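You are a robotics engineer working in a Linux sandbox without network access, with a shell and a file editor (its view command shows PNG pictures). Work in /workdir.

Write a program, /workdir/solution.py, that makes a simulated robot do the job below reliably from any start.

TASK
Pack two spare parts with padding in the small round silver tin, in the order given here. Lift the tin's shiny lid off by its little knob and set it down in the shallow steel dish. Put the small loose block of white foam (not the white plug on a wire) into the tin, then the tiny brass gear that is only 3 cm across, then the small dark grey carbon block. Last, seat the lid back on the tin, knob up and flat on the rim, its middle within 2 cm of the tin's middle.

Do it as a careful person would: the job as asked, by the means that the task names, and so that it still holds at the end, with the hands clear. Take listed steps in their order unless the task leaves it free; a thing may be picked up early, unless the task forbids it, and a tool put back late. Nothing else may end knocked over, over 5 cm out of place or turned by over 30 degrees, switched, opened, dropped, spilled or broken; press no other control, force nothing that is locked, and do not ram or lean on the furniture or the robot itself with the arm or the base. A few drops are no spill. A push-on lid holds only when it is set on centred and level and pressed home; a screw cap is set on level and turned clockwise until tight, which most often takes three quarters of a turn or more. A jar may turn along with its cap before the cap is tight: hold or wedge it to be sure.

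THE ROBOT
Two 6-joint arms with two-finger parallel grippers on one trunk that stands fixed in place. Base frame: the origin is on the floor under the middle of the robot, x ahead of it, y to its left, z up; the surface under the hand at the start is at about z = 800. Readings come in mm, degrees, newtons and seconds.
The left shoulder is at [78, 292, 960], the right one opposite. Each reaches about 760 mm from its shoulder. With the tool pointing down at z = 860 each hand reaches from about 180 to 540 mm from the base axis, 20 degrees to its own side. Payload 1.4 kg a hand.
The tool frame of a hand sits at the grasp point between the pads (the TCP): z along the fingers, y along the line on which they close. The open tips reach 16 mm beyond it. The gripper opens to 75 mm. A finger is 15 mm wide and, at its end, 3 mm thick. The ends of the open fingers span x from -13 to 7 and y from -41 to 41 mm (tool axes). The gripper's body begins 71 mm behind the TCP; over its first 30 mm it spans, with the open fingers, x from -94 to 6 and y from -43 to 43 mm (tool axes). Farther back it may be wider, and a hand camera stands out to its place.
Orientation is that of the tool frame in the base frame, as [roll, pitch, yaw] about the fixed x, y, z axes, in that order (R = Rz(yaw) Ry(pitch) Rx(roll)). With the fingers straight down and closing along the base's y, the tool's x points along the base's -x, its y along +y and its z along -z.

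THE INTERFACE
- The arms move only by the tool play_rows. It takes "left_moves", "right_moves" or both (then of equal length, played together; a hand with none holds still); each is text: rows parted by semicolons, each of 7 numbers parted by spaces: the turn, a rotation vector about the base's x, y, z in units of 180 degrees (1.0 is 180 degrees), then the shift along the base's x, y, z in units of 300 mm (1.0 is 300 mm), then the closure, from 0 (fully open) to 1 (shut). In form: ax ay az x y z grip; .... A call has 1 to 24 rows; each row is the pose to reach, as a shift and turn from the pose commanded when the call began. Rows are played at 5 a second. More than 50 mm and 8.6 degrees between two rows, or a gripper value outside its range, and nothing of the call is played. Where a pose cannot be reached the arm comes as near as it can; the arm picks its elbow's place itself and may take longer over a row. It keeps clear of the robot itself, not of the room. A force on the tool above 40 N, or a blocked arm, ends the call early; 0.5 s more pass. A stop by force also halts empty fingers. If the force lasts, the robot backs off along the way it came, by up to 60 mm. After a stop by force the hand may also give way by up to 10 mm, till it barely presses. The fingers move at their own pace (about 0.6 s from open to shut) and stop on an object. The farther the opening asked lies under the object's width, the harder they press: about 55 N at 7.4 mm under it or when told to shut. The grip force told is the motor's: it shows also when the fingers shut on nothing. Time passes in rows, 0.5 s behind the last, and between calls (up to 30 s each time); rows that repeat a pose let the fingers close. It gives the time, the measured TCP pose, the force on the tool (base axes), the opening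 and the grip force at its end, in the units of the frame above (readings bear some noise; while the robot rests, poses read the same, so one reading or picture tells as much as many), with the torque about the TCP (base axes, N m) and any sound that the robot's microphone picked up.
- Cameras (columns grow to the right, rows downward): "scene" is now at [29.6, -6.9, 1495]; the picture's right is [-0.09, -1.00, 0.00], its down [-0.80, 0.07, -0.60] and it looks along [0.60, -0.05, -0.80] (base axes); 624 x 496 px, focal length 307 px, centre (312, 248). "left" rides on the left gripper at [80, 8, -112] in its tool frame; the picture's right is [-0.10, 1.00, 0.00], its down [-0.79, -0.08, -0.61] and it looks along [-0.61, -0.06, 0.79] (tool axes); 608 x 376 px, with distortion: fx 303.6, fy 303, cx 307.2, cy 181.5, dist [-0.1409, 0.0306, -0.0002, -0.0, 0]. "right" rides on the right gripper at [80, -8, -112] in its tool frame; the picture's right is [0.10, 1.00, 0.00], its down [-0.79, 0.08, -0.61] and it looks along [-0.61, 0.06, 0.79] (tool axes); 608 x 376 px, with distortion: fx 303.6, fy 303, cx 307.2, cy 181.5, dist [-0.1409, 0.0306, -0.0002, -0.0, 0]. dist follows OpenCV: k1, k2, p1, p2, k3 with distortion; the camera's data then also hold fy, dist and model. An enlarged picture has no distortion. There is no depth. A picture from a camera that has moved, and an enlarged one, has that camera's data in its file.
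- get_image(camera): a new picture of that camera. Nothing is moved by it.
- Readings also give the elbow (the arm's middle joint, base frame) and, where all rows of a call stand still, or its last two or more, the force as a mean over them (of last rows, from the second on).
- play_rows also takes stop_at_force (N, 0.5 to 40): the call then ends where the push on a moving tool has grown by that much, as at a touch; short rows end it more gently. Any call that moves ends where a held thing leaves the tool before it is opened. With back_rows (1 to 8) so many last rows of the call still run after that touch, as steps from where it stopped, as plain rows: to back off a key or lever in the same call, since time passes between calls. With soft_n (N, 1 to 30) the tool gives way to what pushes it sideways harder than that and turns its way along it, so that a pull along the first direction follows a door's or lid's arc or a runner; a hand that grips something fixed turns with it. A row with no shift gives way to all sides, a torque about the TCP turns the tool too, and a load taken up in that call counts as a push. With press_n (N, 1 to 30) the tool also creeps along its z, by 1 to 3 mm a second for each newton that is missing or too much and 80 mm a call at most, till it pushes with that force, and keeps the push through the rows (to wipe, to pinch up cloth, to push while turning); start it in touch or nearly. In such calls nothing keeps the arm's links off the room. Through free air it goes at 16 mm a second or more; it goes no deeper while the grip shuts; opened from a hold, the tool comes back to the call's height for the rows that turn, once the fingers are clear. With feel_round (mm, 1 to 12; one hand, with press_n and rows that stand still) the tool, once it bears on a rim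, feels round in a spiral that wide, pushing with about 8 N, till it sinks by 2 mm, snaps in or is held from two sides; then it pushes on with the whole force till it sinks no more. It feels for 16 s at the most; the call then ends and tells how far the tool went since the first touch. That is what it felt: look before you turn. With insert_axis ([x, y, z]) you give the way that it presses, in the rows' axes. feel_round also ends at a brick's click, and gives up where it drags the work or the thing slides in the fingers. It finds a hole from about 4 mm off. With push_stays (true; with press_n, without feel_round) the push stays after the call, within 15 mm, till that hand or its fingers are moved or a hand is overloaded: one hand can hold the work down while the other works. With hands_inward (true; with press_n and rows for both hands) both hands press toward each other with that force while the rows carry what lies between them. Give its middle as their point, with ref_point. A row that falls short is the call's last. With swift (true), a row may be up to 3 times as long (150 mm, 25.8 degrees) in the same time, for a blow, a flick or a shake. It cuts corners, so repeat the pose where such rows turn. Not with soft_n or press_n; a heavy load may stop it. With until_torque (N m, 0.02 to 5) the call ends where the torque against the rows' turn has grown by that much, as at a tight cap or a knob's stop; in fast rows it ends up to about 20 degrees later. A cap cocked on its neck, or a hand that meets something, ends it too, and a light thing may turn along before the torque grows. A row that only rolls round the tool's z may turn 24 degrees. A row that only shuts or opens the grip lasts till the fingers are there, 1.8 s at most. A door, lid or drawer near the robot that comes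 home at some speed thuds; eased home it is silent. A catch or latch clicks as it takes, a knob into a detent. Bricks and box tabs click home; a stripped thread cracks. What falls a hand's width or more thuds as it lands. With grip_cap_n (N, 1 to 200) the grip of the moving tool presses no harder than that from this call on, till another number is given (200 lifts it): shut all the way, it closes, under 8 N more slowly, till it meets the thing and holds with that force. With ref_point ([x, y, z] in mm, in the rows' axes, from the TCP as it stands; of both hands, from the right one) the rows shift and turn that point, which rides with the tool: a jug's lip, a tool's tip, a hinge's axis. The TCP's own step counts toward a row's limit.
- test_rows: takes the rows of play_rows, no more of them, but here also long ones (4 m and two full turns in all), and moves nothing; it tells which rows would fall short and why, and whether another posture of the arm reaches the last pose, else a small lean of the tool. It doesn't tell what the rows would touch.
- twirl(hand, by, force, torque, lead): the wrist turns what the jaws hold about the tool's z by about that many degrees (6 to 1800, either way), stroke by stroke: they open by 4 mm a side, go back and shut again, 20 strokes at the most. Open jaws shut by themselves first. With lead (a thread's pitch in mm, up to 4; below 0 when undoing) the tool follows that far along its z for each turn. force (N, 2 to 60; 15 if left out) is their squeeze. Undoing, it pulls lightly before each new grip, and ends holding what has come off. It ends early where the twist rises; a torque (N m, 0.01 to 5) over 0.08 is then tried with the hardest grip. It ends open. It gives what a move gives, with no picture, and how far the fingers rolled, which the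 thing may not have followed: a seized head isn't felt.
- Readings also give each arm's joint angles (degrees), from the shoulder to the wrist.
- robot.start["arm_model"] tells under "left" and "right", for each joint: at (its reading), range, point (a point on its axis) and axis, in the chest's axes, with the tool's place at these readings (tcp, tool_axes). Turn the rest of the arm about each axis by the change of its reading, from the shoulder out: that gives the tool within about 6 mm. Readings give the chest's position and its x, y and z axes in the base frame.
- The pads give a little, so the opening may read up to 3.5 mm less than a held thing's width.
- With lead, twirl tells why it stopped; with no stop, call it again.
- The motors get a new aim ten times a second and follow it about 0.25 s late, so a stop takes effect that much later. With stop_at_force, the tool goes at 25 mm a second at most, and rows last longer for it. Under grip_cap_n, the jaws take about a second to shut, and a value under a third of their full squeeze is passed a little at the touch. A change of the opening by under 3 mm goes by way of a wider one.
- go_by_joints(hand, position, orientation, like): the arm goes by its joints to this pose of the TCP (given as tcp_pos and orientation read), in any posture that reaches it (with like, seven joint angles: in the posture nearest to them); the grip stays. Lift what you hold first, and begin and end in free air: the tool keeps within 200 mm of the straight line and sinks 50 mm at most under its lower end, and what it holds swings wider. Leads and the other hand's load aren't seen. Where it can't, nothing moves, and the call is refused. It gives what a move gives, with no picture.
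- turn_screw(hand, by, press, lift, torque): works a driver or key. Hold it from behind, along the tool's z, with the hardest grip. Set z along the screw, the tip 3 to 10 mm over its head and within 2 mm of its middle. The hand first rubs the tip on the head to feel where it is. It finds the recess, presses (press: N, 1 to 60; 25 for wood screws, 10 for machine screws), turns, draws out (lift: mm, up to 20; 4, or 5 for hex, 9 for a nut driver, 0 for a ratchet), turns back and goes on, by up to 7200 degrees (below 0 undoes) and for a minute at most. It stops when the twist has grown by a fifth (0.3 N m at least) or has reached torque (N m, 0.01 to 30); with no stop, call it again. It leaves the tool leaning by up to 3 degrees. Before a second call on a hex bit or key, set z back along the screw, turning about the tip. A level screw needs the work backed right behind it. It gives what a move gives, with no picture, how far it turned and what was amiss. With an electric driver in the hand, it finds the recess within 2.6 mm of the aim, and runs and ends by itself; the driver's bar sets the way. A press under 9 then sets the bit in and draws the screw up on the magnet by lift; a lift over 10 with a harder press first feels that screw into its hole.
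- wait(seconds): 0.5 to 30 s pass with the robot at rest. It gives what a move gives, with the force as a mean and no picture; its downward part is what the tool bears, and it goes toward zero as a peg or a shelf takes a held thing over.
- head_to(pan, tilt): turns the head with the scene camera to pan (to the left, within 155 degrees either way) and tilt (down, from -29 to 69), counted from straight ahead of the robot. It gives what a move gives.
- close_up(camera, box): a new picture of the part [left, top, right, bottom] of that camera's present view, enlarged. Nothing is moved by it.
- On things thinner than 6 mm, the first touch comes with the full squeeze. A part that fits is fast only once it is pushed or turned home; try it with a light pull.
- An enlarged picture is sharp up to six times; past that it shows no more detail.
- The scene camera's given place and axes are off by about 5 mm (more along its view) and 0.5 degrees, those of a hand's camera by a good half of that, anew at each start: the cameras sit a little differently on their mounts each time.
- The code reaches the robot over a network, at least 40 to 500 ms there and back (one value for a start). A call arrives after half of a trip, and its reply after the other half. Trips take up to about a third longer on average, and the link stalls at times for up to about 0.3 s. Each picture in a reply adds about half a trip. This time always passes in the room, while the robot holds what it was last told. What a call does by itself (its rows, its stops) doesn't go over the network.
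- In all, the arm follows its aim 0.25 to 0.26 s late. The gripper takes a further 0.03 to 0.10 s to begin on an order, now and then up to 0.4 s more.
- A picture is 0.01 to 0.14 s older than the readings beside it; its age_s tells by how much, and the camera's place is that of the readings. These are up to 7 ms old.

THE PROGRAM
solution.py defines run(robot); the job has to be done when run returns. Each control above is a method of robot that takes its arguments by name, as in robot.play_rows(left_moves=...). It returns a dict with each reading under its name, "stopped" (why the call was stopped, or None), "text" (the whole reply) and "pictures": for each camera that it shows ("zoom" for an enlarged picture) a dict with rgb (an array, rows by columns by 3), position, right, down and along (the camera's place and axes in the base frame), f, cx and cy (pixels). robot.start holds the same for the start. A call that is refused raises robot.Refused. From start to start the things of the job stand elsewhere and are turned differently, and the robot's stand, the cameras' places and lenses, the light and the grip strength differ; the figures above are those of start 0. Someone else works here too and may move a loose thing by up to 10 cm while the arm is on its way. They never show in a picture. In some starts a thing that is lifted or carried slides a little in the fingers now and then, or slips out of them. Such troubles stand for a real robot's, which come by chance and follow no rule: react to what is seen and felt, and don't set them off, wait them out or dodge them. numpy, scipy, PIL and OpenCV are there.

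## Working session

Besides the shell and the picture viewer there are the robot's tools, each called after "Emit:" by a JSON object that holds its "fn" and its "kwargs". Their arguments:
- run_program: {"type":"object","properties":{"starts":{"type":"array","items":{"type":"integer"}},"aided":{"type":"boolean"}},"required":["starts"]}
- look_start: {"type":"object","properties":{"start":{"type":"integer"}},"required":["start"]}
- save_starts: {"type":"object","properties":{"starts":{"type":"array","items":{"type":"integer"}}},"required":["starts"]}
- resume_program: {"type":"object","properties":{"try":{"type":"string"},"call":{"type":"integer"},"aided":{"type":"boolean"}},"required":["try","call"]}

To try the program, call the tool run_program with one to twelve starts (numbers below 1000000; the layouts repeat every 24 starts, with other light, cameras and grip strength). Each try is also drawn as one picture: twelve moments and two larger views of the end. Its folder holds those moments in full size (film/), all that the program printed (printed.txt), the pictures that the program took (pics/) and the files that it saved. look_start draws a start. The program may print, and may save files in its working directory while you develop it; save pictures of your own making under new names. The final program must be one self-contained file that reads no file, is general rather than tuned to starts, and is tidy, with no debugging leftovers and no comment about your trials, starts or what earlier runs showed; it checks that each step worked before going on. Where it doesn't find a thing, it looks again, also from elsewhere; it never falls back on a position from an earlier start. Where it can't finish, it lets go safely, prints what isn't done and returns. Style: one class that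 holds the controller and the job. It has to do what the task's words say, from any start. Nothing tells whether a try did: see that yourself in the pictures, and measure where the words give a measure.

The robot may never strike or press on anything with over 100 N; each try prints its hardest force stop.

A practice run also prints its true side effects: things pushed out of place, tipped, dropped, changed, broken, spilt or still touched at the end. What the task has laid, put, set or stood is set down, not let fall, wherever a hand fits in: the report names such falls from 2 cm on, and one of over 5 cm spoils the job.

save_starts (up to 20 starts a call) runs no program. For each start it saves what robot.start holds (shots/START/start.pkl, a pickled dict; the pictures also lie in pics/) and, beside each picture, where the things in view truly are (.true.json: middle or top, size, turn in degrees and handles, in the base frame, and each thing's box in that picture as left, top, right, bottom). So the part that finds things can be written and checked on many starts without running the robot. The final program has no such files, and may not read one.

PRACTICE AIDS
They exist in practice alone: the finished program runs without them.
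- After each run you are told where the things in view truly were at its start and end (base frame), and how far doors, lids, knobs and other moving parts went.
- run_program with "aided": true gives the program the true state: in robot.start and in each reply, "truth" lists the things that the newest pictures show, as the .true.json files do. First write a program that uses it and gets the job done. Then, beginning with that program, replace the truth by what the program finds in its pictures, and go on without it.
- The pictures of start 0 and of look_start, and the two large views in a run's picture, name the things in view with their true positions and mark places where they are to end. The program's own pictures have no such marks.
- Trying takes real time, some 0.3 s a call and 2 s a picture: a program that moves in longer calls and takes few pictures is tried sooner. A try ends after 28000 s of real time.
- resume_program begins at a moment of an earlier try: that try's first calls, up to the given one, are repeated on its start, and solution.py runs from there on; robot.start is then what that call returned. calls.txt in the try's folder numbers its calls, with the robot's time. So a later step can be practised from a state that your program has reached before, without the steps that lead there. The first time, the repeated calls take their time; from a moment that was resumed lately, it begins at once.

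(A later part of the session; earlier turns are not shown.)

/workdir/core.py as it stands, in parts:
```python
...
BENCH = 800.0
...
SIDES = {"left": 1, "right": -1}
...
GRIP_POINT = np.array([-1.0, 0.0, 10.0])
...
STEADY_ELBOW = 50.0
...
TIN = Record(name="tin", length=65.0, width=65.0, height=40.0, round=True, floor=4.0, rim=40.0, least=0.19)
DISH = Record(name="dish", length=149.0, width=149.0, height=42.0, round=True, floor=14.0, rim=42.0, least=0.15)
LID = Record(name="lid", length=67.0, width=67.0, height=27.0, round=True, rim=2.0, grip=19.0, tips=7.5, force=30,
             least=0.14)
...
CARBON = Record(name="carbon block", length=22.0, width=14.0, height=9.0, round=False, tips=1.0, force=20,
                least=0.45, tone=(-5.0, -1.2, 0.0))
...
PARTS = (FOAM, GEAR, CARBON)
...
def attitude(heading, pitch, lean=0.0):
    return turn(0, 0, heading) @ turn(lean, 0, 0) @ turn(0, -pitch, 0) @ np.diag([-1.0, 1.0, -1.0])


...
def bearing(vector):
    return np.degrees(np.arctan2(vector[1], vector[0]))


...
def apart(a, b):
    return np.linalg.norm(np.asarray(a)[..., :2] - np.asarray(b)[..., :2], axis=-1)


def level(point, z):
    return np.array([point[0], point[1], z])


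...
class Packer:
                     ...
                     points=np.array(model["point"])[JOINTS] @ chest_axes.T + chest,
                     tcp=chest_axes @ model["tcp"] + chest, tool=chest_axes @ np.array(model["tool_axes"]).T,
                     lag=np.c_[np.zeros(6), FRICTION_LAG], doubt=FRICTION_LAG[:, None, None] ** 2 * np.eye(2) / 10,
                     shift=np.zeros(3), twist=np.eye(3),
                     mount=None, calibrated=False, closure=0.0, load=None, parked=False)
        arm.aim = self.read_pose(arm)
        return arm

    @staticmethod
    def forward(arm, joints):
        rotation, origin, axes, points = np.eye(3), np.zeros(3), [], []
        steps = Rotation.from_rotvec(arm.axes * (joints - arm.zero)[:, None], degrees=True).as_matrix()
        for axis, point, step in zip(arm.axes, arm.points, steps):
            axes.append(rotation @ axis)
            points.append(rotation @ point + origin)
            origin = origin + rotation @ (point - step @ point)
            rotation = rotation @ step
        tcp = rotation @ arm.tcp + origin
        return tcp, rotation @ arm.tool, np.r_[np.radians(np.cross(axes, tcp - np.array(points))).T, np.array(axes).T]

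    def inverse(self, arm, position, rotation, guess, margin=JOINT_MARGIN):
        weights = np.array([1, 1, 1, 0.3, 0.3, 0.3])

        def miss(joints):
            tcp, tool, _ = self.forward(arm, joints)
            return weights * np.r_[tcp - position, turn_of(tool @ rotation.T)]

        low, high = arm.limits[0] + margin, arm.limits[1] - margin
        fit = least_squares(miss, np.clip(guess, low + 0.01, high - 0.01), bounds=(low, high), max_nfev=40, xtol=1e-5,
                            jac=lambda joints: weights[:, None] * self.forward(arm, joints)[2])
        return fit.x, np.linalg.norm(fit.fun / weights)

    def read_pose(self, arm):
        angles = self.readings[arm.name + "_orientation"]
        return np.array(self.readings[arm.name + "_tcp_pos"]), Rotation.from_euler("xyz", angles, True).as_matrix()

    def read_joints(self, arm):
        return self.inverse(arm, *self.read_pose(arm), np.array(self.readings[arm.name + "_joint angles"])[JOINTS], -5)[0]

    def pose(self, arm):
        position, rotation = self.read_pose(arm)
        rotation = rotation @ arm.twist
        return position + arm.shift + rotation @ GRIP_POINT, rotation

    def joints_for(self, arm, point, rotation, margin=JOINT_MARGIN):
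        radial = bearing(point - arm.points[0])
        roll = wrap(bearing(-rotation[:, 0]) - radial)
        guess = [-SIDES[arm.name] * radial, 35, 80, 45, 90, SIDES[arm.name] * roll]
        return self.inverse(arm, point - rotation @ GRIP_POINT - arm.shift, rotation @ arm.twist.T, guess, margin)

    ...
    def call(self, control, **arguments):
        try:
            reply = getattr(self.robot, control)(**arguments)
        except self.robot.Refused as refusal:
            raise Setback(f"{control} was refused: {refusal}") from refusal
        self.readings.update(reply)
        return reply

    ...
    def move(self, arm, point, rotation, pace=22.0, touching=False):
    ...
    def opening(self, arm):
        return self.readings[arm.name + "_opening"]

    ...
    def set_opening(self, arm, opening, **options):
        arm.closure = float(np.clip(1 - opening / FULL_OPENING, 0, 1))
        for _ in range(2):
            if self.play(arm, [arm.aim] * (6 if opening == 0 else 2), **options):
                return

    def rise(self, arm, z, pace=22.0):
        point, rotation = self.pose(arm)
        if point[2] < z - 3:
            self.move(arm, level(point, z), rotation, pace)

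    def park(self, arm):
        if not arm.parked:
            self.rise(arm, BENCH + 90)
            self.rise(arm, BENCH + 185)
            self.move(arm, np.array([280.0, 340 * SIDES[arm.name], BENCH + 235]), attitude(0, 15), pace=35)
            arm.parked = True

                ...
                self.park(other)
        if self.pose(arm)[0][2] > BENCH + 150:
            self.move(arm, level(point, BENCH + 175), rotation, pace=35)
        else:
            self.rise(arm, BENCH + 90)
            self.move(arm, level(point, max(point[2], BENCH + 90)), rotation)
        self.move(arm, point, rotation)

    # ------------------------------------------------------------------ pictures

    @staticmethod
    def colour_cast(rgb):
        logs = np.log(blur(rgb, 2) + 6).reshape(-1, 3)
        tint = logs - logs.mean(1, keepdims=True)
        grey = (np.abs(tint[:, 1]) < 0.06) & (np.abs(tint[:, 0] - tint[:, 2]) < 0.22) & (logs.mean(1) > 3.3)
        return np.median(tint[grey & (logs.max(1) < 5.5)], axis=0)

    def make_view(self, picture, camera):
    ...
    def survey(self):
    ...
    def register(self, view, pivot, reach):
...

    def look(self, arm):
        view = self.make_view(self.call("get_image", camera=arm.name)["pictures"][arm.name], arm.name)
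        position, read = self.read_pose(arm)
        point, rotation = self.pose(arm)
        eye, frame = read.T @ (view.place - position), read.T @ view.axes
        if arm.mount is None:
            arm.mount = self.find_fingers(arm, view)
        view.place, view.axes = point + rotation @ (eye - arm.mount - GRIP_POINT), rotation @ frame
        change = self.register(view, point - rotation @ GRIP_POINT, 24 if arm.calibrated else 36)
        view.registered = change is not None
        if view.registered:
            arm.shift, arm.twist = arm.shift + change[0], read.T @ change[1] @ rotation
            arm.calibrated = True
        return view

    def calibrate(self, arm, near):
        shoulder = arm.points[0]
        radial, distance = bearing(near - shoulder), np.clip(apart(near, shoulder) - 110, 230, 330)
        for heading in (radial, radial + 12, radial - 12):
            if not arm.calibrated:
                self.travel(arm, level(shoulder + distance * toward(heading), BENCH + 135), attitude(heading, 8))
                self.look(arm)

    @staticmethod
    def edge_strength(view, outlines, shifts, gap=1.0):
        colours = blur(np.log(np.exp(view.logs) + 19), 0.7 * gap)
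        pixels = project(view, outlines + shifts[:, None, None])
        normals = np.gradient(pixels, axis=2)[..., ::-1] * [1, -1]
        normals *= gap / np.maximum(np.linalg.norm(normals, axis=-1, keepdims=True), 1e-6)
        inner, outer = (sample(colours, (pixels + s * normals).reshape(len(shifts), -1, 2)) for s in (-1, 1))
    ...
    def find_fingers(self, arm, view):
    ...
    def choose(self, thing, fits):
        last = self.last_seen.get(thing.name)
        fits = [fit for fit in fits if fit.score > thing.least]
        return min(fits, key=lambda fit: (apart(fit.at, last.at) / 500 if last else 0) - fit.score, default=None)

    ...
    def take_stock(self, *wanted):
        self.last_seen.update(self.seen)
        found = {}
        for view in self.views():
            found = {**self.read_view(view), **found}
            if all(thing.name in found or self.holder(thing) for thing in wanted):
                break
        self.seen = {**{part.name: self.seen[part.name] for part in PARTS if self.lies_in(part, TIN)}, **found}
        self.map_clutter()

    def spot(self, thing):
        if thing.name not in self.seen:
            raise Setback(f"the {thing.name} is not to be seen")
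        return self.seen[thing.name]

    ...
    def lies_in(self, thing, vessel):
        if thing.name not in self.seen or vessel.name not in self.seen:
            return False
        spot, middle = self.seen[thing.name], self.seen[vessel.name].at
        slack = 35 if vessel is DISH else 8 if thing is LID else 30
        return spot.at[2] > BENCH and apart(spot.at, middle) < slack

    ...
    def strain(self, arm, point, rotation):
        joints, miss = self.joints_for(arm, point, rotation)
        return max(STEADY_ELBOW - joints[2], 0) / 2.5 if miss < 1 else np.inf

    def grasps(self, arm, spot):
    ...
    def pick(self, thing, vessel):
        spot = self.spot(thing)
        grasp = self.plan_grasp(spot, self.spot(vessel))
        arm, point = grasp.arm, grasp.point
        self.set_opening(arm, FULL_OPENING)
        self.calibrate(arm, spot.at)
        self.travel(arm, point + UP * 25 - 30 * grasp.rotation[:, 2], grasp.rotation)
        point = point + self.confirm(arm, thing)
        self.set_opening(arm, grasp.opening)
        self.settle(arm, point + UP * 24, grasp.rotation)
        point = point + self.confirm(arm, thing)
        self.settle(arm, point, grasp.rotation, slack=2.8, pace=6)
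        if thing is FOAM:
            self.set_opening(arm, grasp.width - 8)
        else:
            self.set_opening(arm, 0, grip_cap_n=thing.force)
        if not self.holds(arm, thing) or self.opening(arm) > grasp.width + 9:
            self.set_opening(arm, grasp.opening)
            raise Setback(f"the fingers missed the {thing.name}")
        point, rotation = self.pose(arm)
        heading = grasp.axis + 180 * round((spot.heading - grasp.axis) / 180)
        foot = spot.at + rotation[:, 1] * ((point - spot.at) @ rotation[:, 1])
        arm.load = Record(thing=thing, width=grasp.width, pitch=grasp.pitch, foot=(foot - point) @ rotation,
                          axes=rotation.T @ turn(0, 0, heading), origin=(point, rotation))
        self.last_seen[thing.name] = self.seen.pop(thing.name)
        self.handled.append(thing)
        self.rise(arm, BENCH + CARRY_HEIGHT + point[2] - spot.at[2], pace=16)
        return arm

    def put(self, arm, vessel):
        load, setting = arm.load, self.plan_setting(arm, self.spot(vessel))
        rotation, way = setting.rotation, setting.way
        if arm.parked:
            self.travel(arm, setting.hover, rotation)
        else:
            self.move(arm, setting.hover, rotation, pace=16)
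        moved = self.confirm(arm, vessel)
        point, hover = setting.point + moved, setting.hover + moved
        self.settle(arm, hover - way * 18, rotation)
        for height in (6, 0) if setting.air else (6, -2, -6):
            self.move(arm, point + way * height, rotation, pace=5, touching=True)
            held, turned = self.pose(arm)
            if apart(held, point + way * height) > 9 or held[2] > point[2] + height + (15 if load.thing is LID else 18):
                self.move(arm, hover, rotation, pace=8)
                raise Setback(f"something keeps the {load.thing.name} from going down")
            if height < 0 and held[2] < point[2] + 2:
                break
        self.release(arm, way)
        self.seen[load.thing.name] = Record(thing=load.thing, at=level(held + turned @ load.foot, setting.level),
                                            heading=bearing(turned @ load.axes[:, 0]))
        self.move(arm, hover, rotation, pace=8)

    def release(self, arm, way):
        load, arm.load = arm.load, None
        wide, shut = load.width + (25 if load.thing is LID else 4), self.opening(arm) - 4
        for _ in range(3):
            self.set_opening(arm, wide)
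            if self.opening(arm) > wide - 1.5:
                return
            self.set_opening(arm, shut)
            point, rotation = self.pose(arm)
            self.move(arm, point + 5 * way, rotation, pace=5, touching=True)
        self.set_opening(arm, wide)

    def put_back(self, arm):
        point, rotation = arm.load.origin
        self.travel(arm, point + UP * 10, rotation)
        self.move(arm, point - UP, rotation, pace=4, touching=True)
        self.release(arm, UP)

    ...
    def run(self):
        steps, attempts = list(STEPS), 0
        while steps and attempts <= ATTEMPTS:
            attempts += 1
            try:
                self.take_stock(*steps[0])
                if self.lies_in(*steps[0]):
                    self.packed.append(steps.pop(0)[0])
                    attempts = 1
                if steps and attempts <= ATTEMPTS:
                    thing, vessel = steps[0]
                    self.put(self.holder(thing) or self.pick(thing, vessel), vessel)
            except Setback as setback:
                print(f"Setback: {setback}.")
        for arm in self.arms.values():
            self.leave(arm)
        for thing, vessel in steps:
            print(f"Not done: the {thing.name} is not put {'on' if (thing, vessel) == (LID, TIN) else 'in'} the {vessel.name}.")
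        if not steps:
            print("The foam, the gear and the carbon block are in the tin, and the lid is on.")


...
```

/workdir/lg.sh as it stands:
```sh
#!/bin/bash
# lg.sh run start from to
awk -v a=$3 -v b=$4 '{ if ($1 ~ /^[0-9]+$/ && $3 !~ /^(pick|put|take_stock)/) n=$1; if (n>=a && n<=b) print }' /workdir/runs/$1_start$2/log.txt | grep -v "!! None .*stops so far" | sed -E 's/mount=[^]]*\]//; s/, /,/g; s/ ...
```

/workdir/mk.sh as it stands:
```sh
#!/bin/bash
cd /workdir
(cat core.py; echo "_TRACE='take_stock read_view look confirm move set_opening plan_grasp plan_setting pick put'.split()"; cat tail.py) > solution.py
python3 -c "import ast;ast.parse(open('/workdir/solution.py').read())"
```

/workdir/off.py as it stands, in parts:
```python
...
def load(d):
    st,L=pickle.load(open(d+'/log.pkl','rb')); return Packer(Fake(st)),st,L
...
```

```bash
cd /workdir && grep -n "put(" runs/012_start13/log.txt | head -3; ./lg.sh 012 13 52 78 190 | sed -E 's/\[.stopped in.*//; s/; the commanded.*//; s/plu\[[^]]*\]//; s/pin\[.*//' | grep -v "look(" | tail -42
```

```text
30: 34    55 put(left,dish)
69: 63   109 put(left,tin)
132:101   186 put(left,tin)
 52 87 confirm(left,foam block) -> [0,-0.5,0] fit=[329.5,-90,800]120.00 score=0.85
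 53 90 move(left,[329.5,-90,812.7],6) err=[-1.42,1.73,-2.33] op=33 ff=0.1 F=[-1.6,1.6,1.2]
 54 91 move(left,[329.5,-90,812.7],3.00) err=[0.76,-1.17,-0.57] op=33 ff=0.1 F=[-1.3,1.3,-1.3]
 55 93 set_opening(left,7.00) op=6.6 ff=4.4 F=[0.6,2,0]
 T  pie[326,-89,809]tz818 tin[360,50,820] 
 56 95 move(left,[330.9,-91.9,880.7],16) err=[-0.05,1.06,-2.04] op=6.6 ff=4.8 F=[-0.5,2.9,-2.1]
 T  pie[326,-89,875]tz884 tin[360,50,820] 
 63 109 put(left,tin)
 56 95 plan_setting(left,tin[365.5,51.2,800]) -> {point=[360,40.6,818.6] way=[0.22,0.27,0.94] level=804.00 air=0 cost=-19.28 gap=4.80 why=(0,22,0,20) hover=[374.7,58.7,882.6]}
 57 98 move(left,[374.7,58.7,882.6]) err=[0.9,1.82,0.02] op=6.6 ff=4 F=[5.4,-3,-0.5]
 T  pie[365,57,882]tz892 tin[360,50,820] 
 58 98 confirm(left,tin) -> [0,0.3,0] fit=[365.5,51.5,800]0.00 score=0.48
 59 101 move(left,[370.8,54.2,865.7],12.00) err=[0.06,-1.08,2.3] op=6.6 ff=4.1 F=[-0.9,0,2]
 T  pie[364,54,865]tz875 tin[360,50,820] 
 60 104 move(left,[361.3,42.5,824.3]) err=[-1.81,-1.6,-0.45] op=6.6 ff=4.7 F=[0.7,0.4,1.3]
 T  pie[353,43,820]tz830 tin[360,50,820] 
 61 105 move(left,[359.6,40.4,816.8]) err=[-0.85,-1.39,-0.12] op=6.6 ff=4.1 F=[0.4,0,2.2]
 T  pie[352,41,814]tz824 tin[360,50,820] 
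 62 106 set_opening(left,19.00) op=18.3 ff=0.1 F=[0,1,2.7]
 T  pie[350,39,813]tz822 tin[360,50,820] 
 63 109 move(left,[374.7,59,882.6]) err=[-0.65,0.67,-1.74] op=18.6 ff=0 F=[-0.5,-0.3,-2.3]
 T  pie[365,59,877]tz886 tin[360,50,820] 
 83 147 take_stock(foam block,tin)
 64 110 move(left,[374.1,59.7,890],22.00) err=[-0.72,-0.7,0.49] op=18.6 ff=0 F=[0.4,0.2,-1.5]
 T  pie[365,59,886]tz895 tin[360,50,820] 
 65 112 move(left,[373.4,59,985],22.00) err=[-0.16,-0.01,-0.42] op=18.6 ff=0 F=[-1.8,1.5,-2]
 T  pie[365,59,980]tz989 tin[360,50,820] 
 66 115 move(left,[280,340,1035]) err=[0.9,0.85,0.96] op=18.6 ff=0 F=[-0.1,0.3,-2.8]
 T  pie[268,334,1036]tz1047 tin[360,50,820] 
 T  pie[269,334,1037]tz1048 tin[360,50,820] 
 72 116 read_view(view)dish[504.4,19.7,800]0.45 tin[365.5,51.2,800]0.72 lid[506.1,17.8,814]0.30 bras[293.5,228.5,800]0.82 carb[455,276,800]0.67 marks=[0,0]
 73 125 move(left,[320,150,975]) err=[-0.9,-4,1] op=18.6 ff=0.1 F=[-2.6,2.4,-2]
 T  pie[310,146,975]tz986 tin[360,50,820] 
 74 126 move(left,[320,150,980]) err=[-3.1,-0.1,-0.2] op=18.6 ff=0.1 F=[1,-0.2,-0.6]
 T  pie[307,149,979]tz990 tin[360,50,820] 
 75 126 read_view(view(775,898,[-0.6,-0.6,4.8,-0.1,-0.5,-0.6]))tin[365.9,48.9,800]0.30 carb[455,276,800]0.63 marks=[42,0]
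 76 134 move(left,[440,60,975]) err=[-0.91,-0.78,0.83] op=18.6 ff=0 F=[-6.9,4.3,-3]
 T  pie[431,61,969]tz980 tin[360,50,820] 
 77 135 move(left,[440,60,980]) err=[0.78,0.94,-0.38] op=18.6 ff=0 F=[-4.9,2.7,-2.3]
 T  pie[432,61,973]tz984 tin[360,50,820] 
 78 135 read_view(view(405,483,[0.3,-1.4,-1.3,0.1,0.1,0]))dish[504.1,20.2,800]0.31 marks=[42,0]
```

```bash
cd /workdir && grep -n -B12 -A16 "PRINT Setback: the lid slipped" runs/012_start1/log.txt | sed -E 's/mount=[^]]*\]//; s/, /,/g; s/t0z[0-9.]*//g; s/\.0\b//g; s/ +/ /g; s/pie\[.*tin\[/tin[/; s/pin\[.*//' | cut -c1-200; grep read_view runs/012_start1/log.txt | tail -5 | cut -c1-200
```

```text
180-136 234 look(right) -> view(178,192,[-0.2,-1.3,-0.6,0,0,-0.2]) shift=[-14,3.5,0.6] twist=[-0.1,-2,-3.7]
181-137 237 move(right,[537.9,-75.6,830],6) err=[-2.44,-1.88,-0.29] op=36.9 ff=0 F=[1,0,1.2]
182-138 239 move(right,[537.9,-75.6,830],3.00) err=[-1.47,-1.36,-1.65] op=36.9 ff=0 F=[0.7,0,-1.3]
183-139 241 set_opening(right,0) op=19.6 ff=29.2 F=[-2.5,-0.3,0.4]
184- T plu[549,-80,828] tin[410,-50,820] 
185-140 243 move(right,[535.7,-76.8,882.9],16) err=[-2.7,-2.3,-5] op=19.6 ff=29.9 F=[-1,-0.4,-3]
186- T plu[546,-81,876]t1z891 tin[410,-50,820] 
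187-141 246 put(right,tin) -> EXC
188-140 243 plan_setting(right,tin[397.7,-47,800]) -> {point=[395.6,-48.5,854.9] way=[0,0,1] level=840.00 air=0 cost=0.30 hover=[395.6,-48.5,882.9]}
189-141 246 move(right,[395.6,-48.5,882.9]) -> EXC err=[15.7,-3.6,1.9] op=0.2 ff=45.8 F=[-4.6,-2.8,-2]
190- !! stopped in row 10 (right hand): the held thing left the tool; the commanded pose is now the measured one []
191- T plu[462,-59,835]t69z879 tin[410,-50,820] 
192: PRINT Setback: the lid slipped out of the fingers.
193-164 281 take_stock(lid,tin)
194-142 247 move(right,[411.3,-52.1,890],22.00) err=[0.33,0.14,0.59] op=0.2 ff=46 F=[0.5,-0.9,-3.1]
195-143 248 move(right,[411.7,-52,985],22.00) err=[1.05,0.34,1.13] op=0.2 ff=45.6 F=[-4.6,-2.6,-1.9]
196-144 251 move(right,[280,-340,1035]) err=[0.02,0.54,2.01] op=0.2 ff=45.9 F=[1.3,-0.9,-0.3]
197-150 252 read_view(view)dish[535.9,-76.8,800]0.44 tin[397.3,-47.1,800]0.70 foam[386,-59.6,804] bras[402.6,-41.6,804] carb[393.5,-48.7,816] marks=[353,427,259]
198-151 257 move(left,[320,150,975]) err=[0.1,-1.3,-3.3] op=33.3 ff=0.1 F=[-3.7,3.2,-1.7]
199-152 258 move(left,[320,150,980]) err=[0.63,0.84,-0.17] op=33.3 ff=0.1 F=[0,-0.9,-3]
200-153 258 look(left) -> view(890,1013,[1.4,1.8,4.1,-2.6,-1,-0.2]) shift=[-13.2,-2.6,3] twist=[-0.27,-2.35,0.26]
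201-153 258 read_view(view(890,1013,[1.4,1.8,4.1,-2.6,-1,-0.2]))tin[397.5,-46.1,800]0.30 foam[386,-59.6,804] marks=[172,0]
202-154 263 move(left,[440,60,975]) err=[-1.04,-0.28,1.68] op=33.3 ff=0.1 F=[-2.7,1.6,-1.2]
203-155 264 move(left,[440,60,980]) err=[0.26,-0.09,-2.44] op=33.3 ff=0 F=[-2.8,2.3,-0.9]
204-156 264 look(left) -> view(636,724,[-0.8,0.4,-2.2,0.1,0.2,0.3]) shift=[-14,-2.2,0.8] twist=[-0.28,-2.14,-0.03]
205-156 264 read_view(view(636,724,[-0.8,0.4,-2.2,0.1,0.2,0.3]))dish[536,-76.2,800]0.30 tin[397.4,-46.5,800]0.52 foam[386,-59.6,804] bras[402.6,-41.6,804] marks=[422,213]
206-157 268 move(left,[439.4,60.4,985],22.00) err=[-0.71,0.11,-2.66] op=33.3 ff=0.1 F=[-5.5,3.5,-2.7]
207-158 271 move(left,[280,340,1035]) err=[0.53,1.79,2.46] op=33.3 ff=0.1 F=[2.6,0.2,2.4]
208-159 273 move(right,[320,-150,975]) err=[-1.1,1,-2.57] op=0.2 ff=46.4 F=[-6.2,-4,-3.4]
249   414  read_view(view(974, 1075, [-0.3, 1.5, 1.2, -0.1, -0.1, 0.2]))tin[397.2, -47.6, 800.0]0.33 foam[404.5, -45.3, 804.0] bras[402.6, -41.6, 804.0] marks=[69, 169]
252   419  read_view(view(782, 875, [0.6, -2.0, -1.7, 0.0, 0.1, -0.2]))dish[535.5, -76.8, 800.0]0.32 marks=[69, 169]
260   427  read_view(view)dish[535.9, -76.8, 800.0]0.44 tin[397.3, -47.1, 800.0]0.70 foam[386.0, -59.6, 804.0] bras[402.6, -41.6, 804.0] carb[393.5, -48.7, 816.0] marks=[351, 424, 258]
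263   432  read_view(view(918, 1032, [1.7, 0.4, 2.2, -0.2, -0.2, 0.0]))tin[397.6, -46.1, 800.0]0.33 foam[386.0, -59.6, 804.0] marks=[154, 12]
266   438  read_view(view(660, 730, [-1.3, -0.1, -2.1, 0.1, 0.2, 0.0]))dish[535.6, -76.2, 800.0]0.30 tin[397.4, -46.5, 800.0]0.53 lid[539.3, -71.5, 814.0]0.14 foam[386.0, -59.6, 804.0] bras[402.6, -41
```

```bash
cd /workdir && python3 - <<'EOF'
s=open('core.py').read()
def rep(a,b,n=1):
    global s
    assert s.count(a)==n,(s.count(a),a)
    s=s.replace(a,b)
def between(a,b,new):
    global s
    i=s.index(a); j=s.index(b,i); s=s[:i]+new+s[j:]
rep('tips=7.5, force=30','tips=7.5, force=40')
between('    def park(self','    # ------------------------------------------------------------------ pictures','''    @staticmethod
    def overhead(arm, point):
        shoulder = arm.points[0]
        return level(shoulder + (point - shoulder) * min(370 / apart(point, shoulder), 1), BENCH + 175)

    def park(self, arm):
        if not arm.parked:
            self.rise(arm, BENCH + 78)
            point, rotation = self.pose(arm)
            if point[2] < BENCH + 160:
                self.move(arm, self.overhead(arm, point), rotation)
            self.move(arm, np.array([280.0, 340 * SIDES[arm.name], BENCH + 235]), attitude(0, 15), pace=35)
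            arm.parked = True

    def travel(self, arm, point, rotation):
        for other in self.arms.values():
            if other is not arm:
                self.park(other)
        if self.pose(arm)[0][2] > BENCH + 140:
            self.move(arm, self.overhead(arm, point), rotation, pace=35)
        else:
            self.rise(arm, BENCH + 90)
            self.move(arm, level(point, max(point[2], BENCH + 90)), rotation, pace=16)
        self.move(arm, point, rotation, pace=16)

''')
between('    def look(self, arm):','    @staticmethod\n    def edge_strength','''    def look(self, arm):
        for pause in (0, 1.5, 2):
            if pause:
                self.call("wait", seconds=pause)
            view = self.make_view(self.call("get_image", camera=arm.name)["pictures"][arm.name], arm.name)
            position, read = self.read_pose(arm)
            point, rotation = self.pose(arm)
            eye, frame = read.T @ (view.place - position), read.T @ view.axes
            if not arm.calibrated:
                arm.mount = self.find_fingers(arm, view)
            view.place, view.axes = point + rotation @ (eye - arm.mount - GRIP_POINT), rotation @ frame
            change = self.register(view, point - rotation @ GRIP_POINT, 36 if pause or not arm.calibrated else 24)
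            view.registered = change is not None
            if view.registered:
                arm.shift, arm.twist, arm.calibrated = arm.shift + change[0], read.T @ change[1] @ rotation, True
                break
        return view

    def calibrate(self):
        self.survey()
        for arm in self.arms.values():
            for x, y in ((410, 90), (450, 30), (400, 140)):
                if not arm.calibrated:
                    point = np.array([x, y * SIDES[arm.name], BENCH + 150])
                    self.travel(arm, point, attitude(bearing(point - arm.points[0]), 10))
                    self.call("wait", seconds=1)
                    self.look(arm)

''')
rep('''        self.calibrate(arm, spot.at)
''','')
rep('''                self.take_stock(*steps[0])
''','''                if self.scene is None:
                    self.calibrate()
                self.take_stock(*steps[0])
''')
rep('''        joints, miss = self.joints_for(arm, point, rotation)
        return max(STEADY_ELBOW - joints[2], 0) / 2.5 if miss < 1 else np.inf
''','''        read, miss = self.joints_for(arm, point, rotation)
        true, true_miss = self.inverse(arm, point - rotation @ GRIP_POINT, rotation, read)
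        return max(STEADY_ELBOW - min(read[2], true[2]), 0) / 2.5 if max(miss, true_miss) < 1 else np.inf
''')
between('    def release(self','    def put_back','''    def release(self, arm, way):
        load, arm.load = arm.load, None
        for spare in (25,) if load.thing is LID else (4, 11):
            self.set_opening(arm, load.width + spare)
            if self.opening(arm) < load.width + spare - 1.5:
                self.set_opening(arm, self.opening(arm) - 3)
            point, rotation = self.pose(arm)
            self.move(arm, point + 8 * way, rotation, pace=5, touching=True)

''')
rep('self.move(arm, setting.hover, rotation, pace=16)','self.move(arm, setting.hover, rotation, pace=12)')
rep('''        self.seen = {**{part.name: self.seen[part.name] for part in PARTS if self.lies_in(part, TIN)}, **found}''',
'''        hidden = [part for part in PARTS if self.lies_in(part, TIN) and (part in self.packed or part is CARBON)]
        self.seen = {**{part.name: self.seen[part.name] for part in hidden}, **found}''')
rep('fit.score > thing.least]','fit.score > thing.least + 0.03]')
open('core.py','w').write(s)
EOF
./mk.sh
```

```text
(no output)
```

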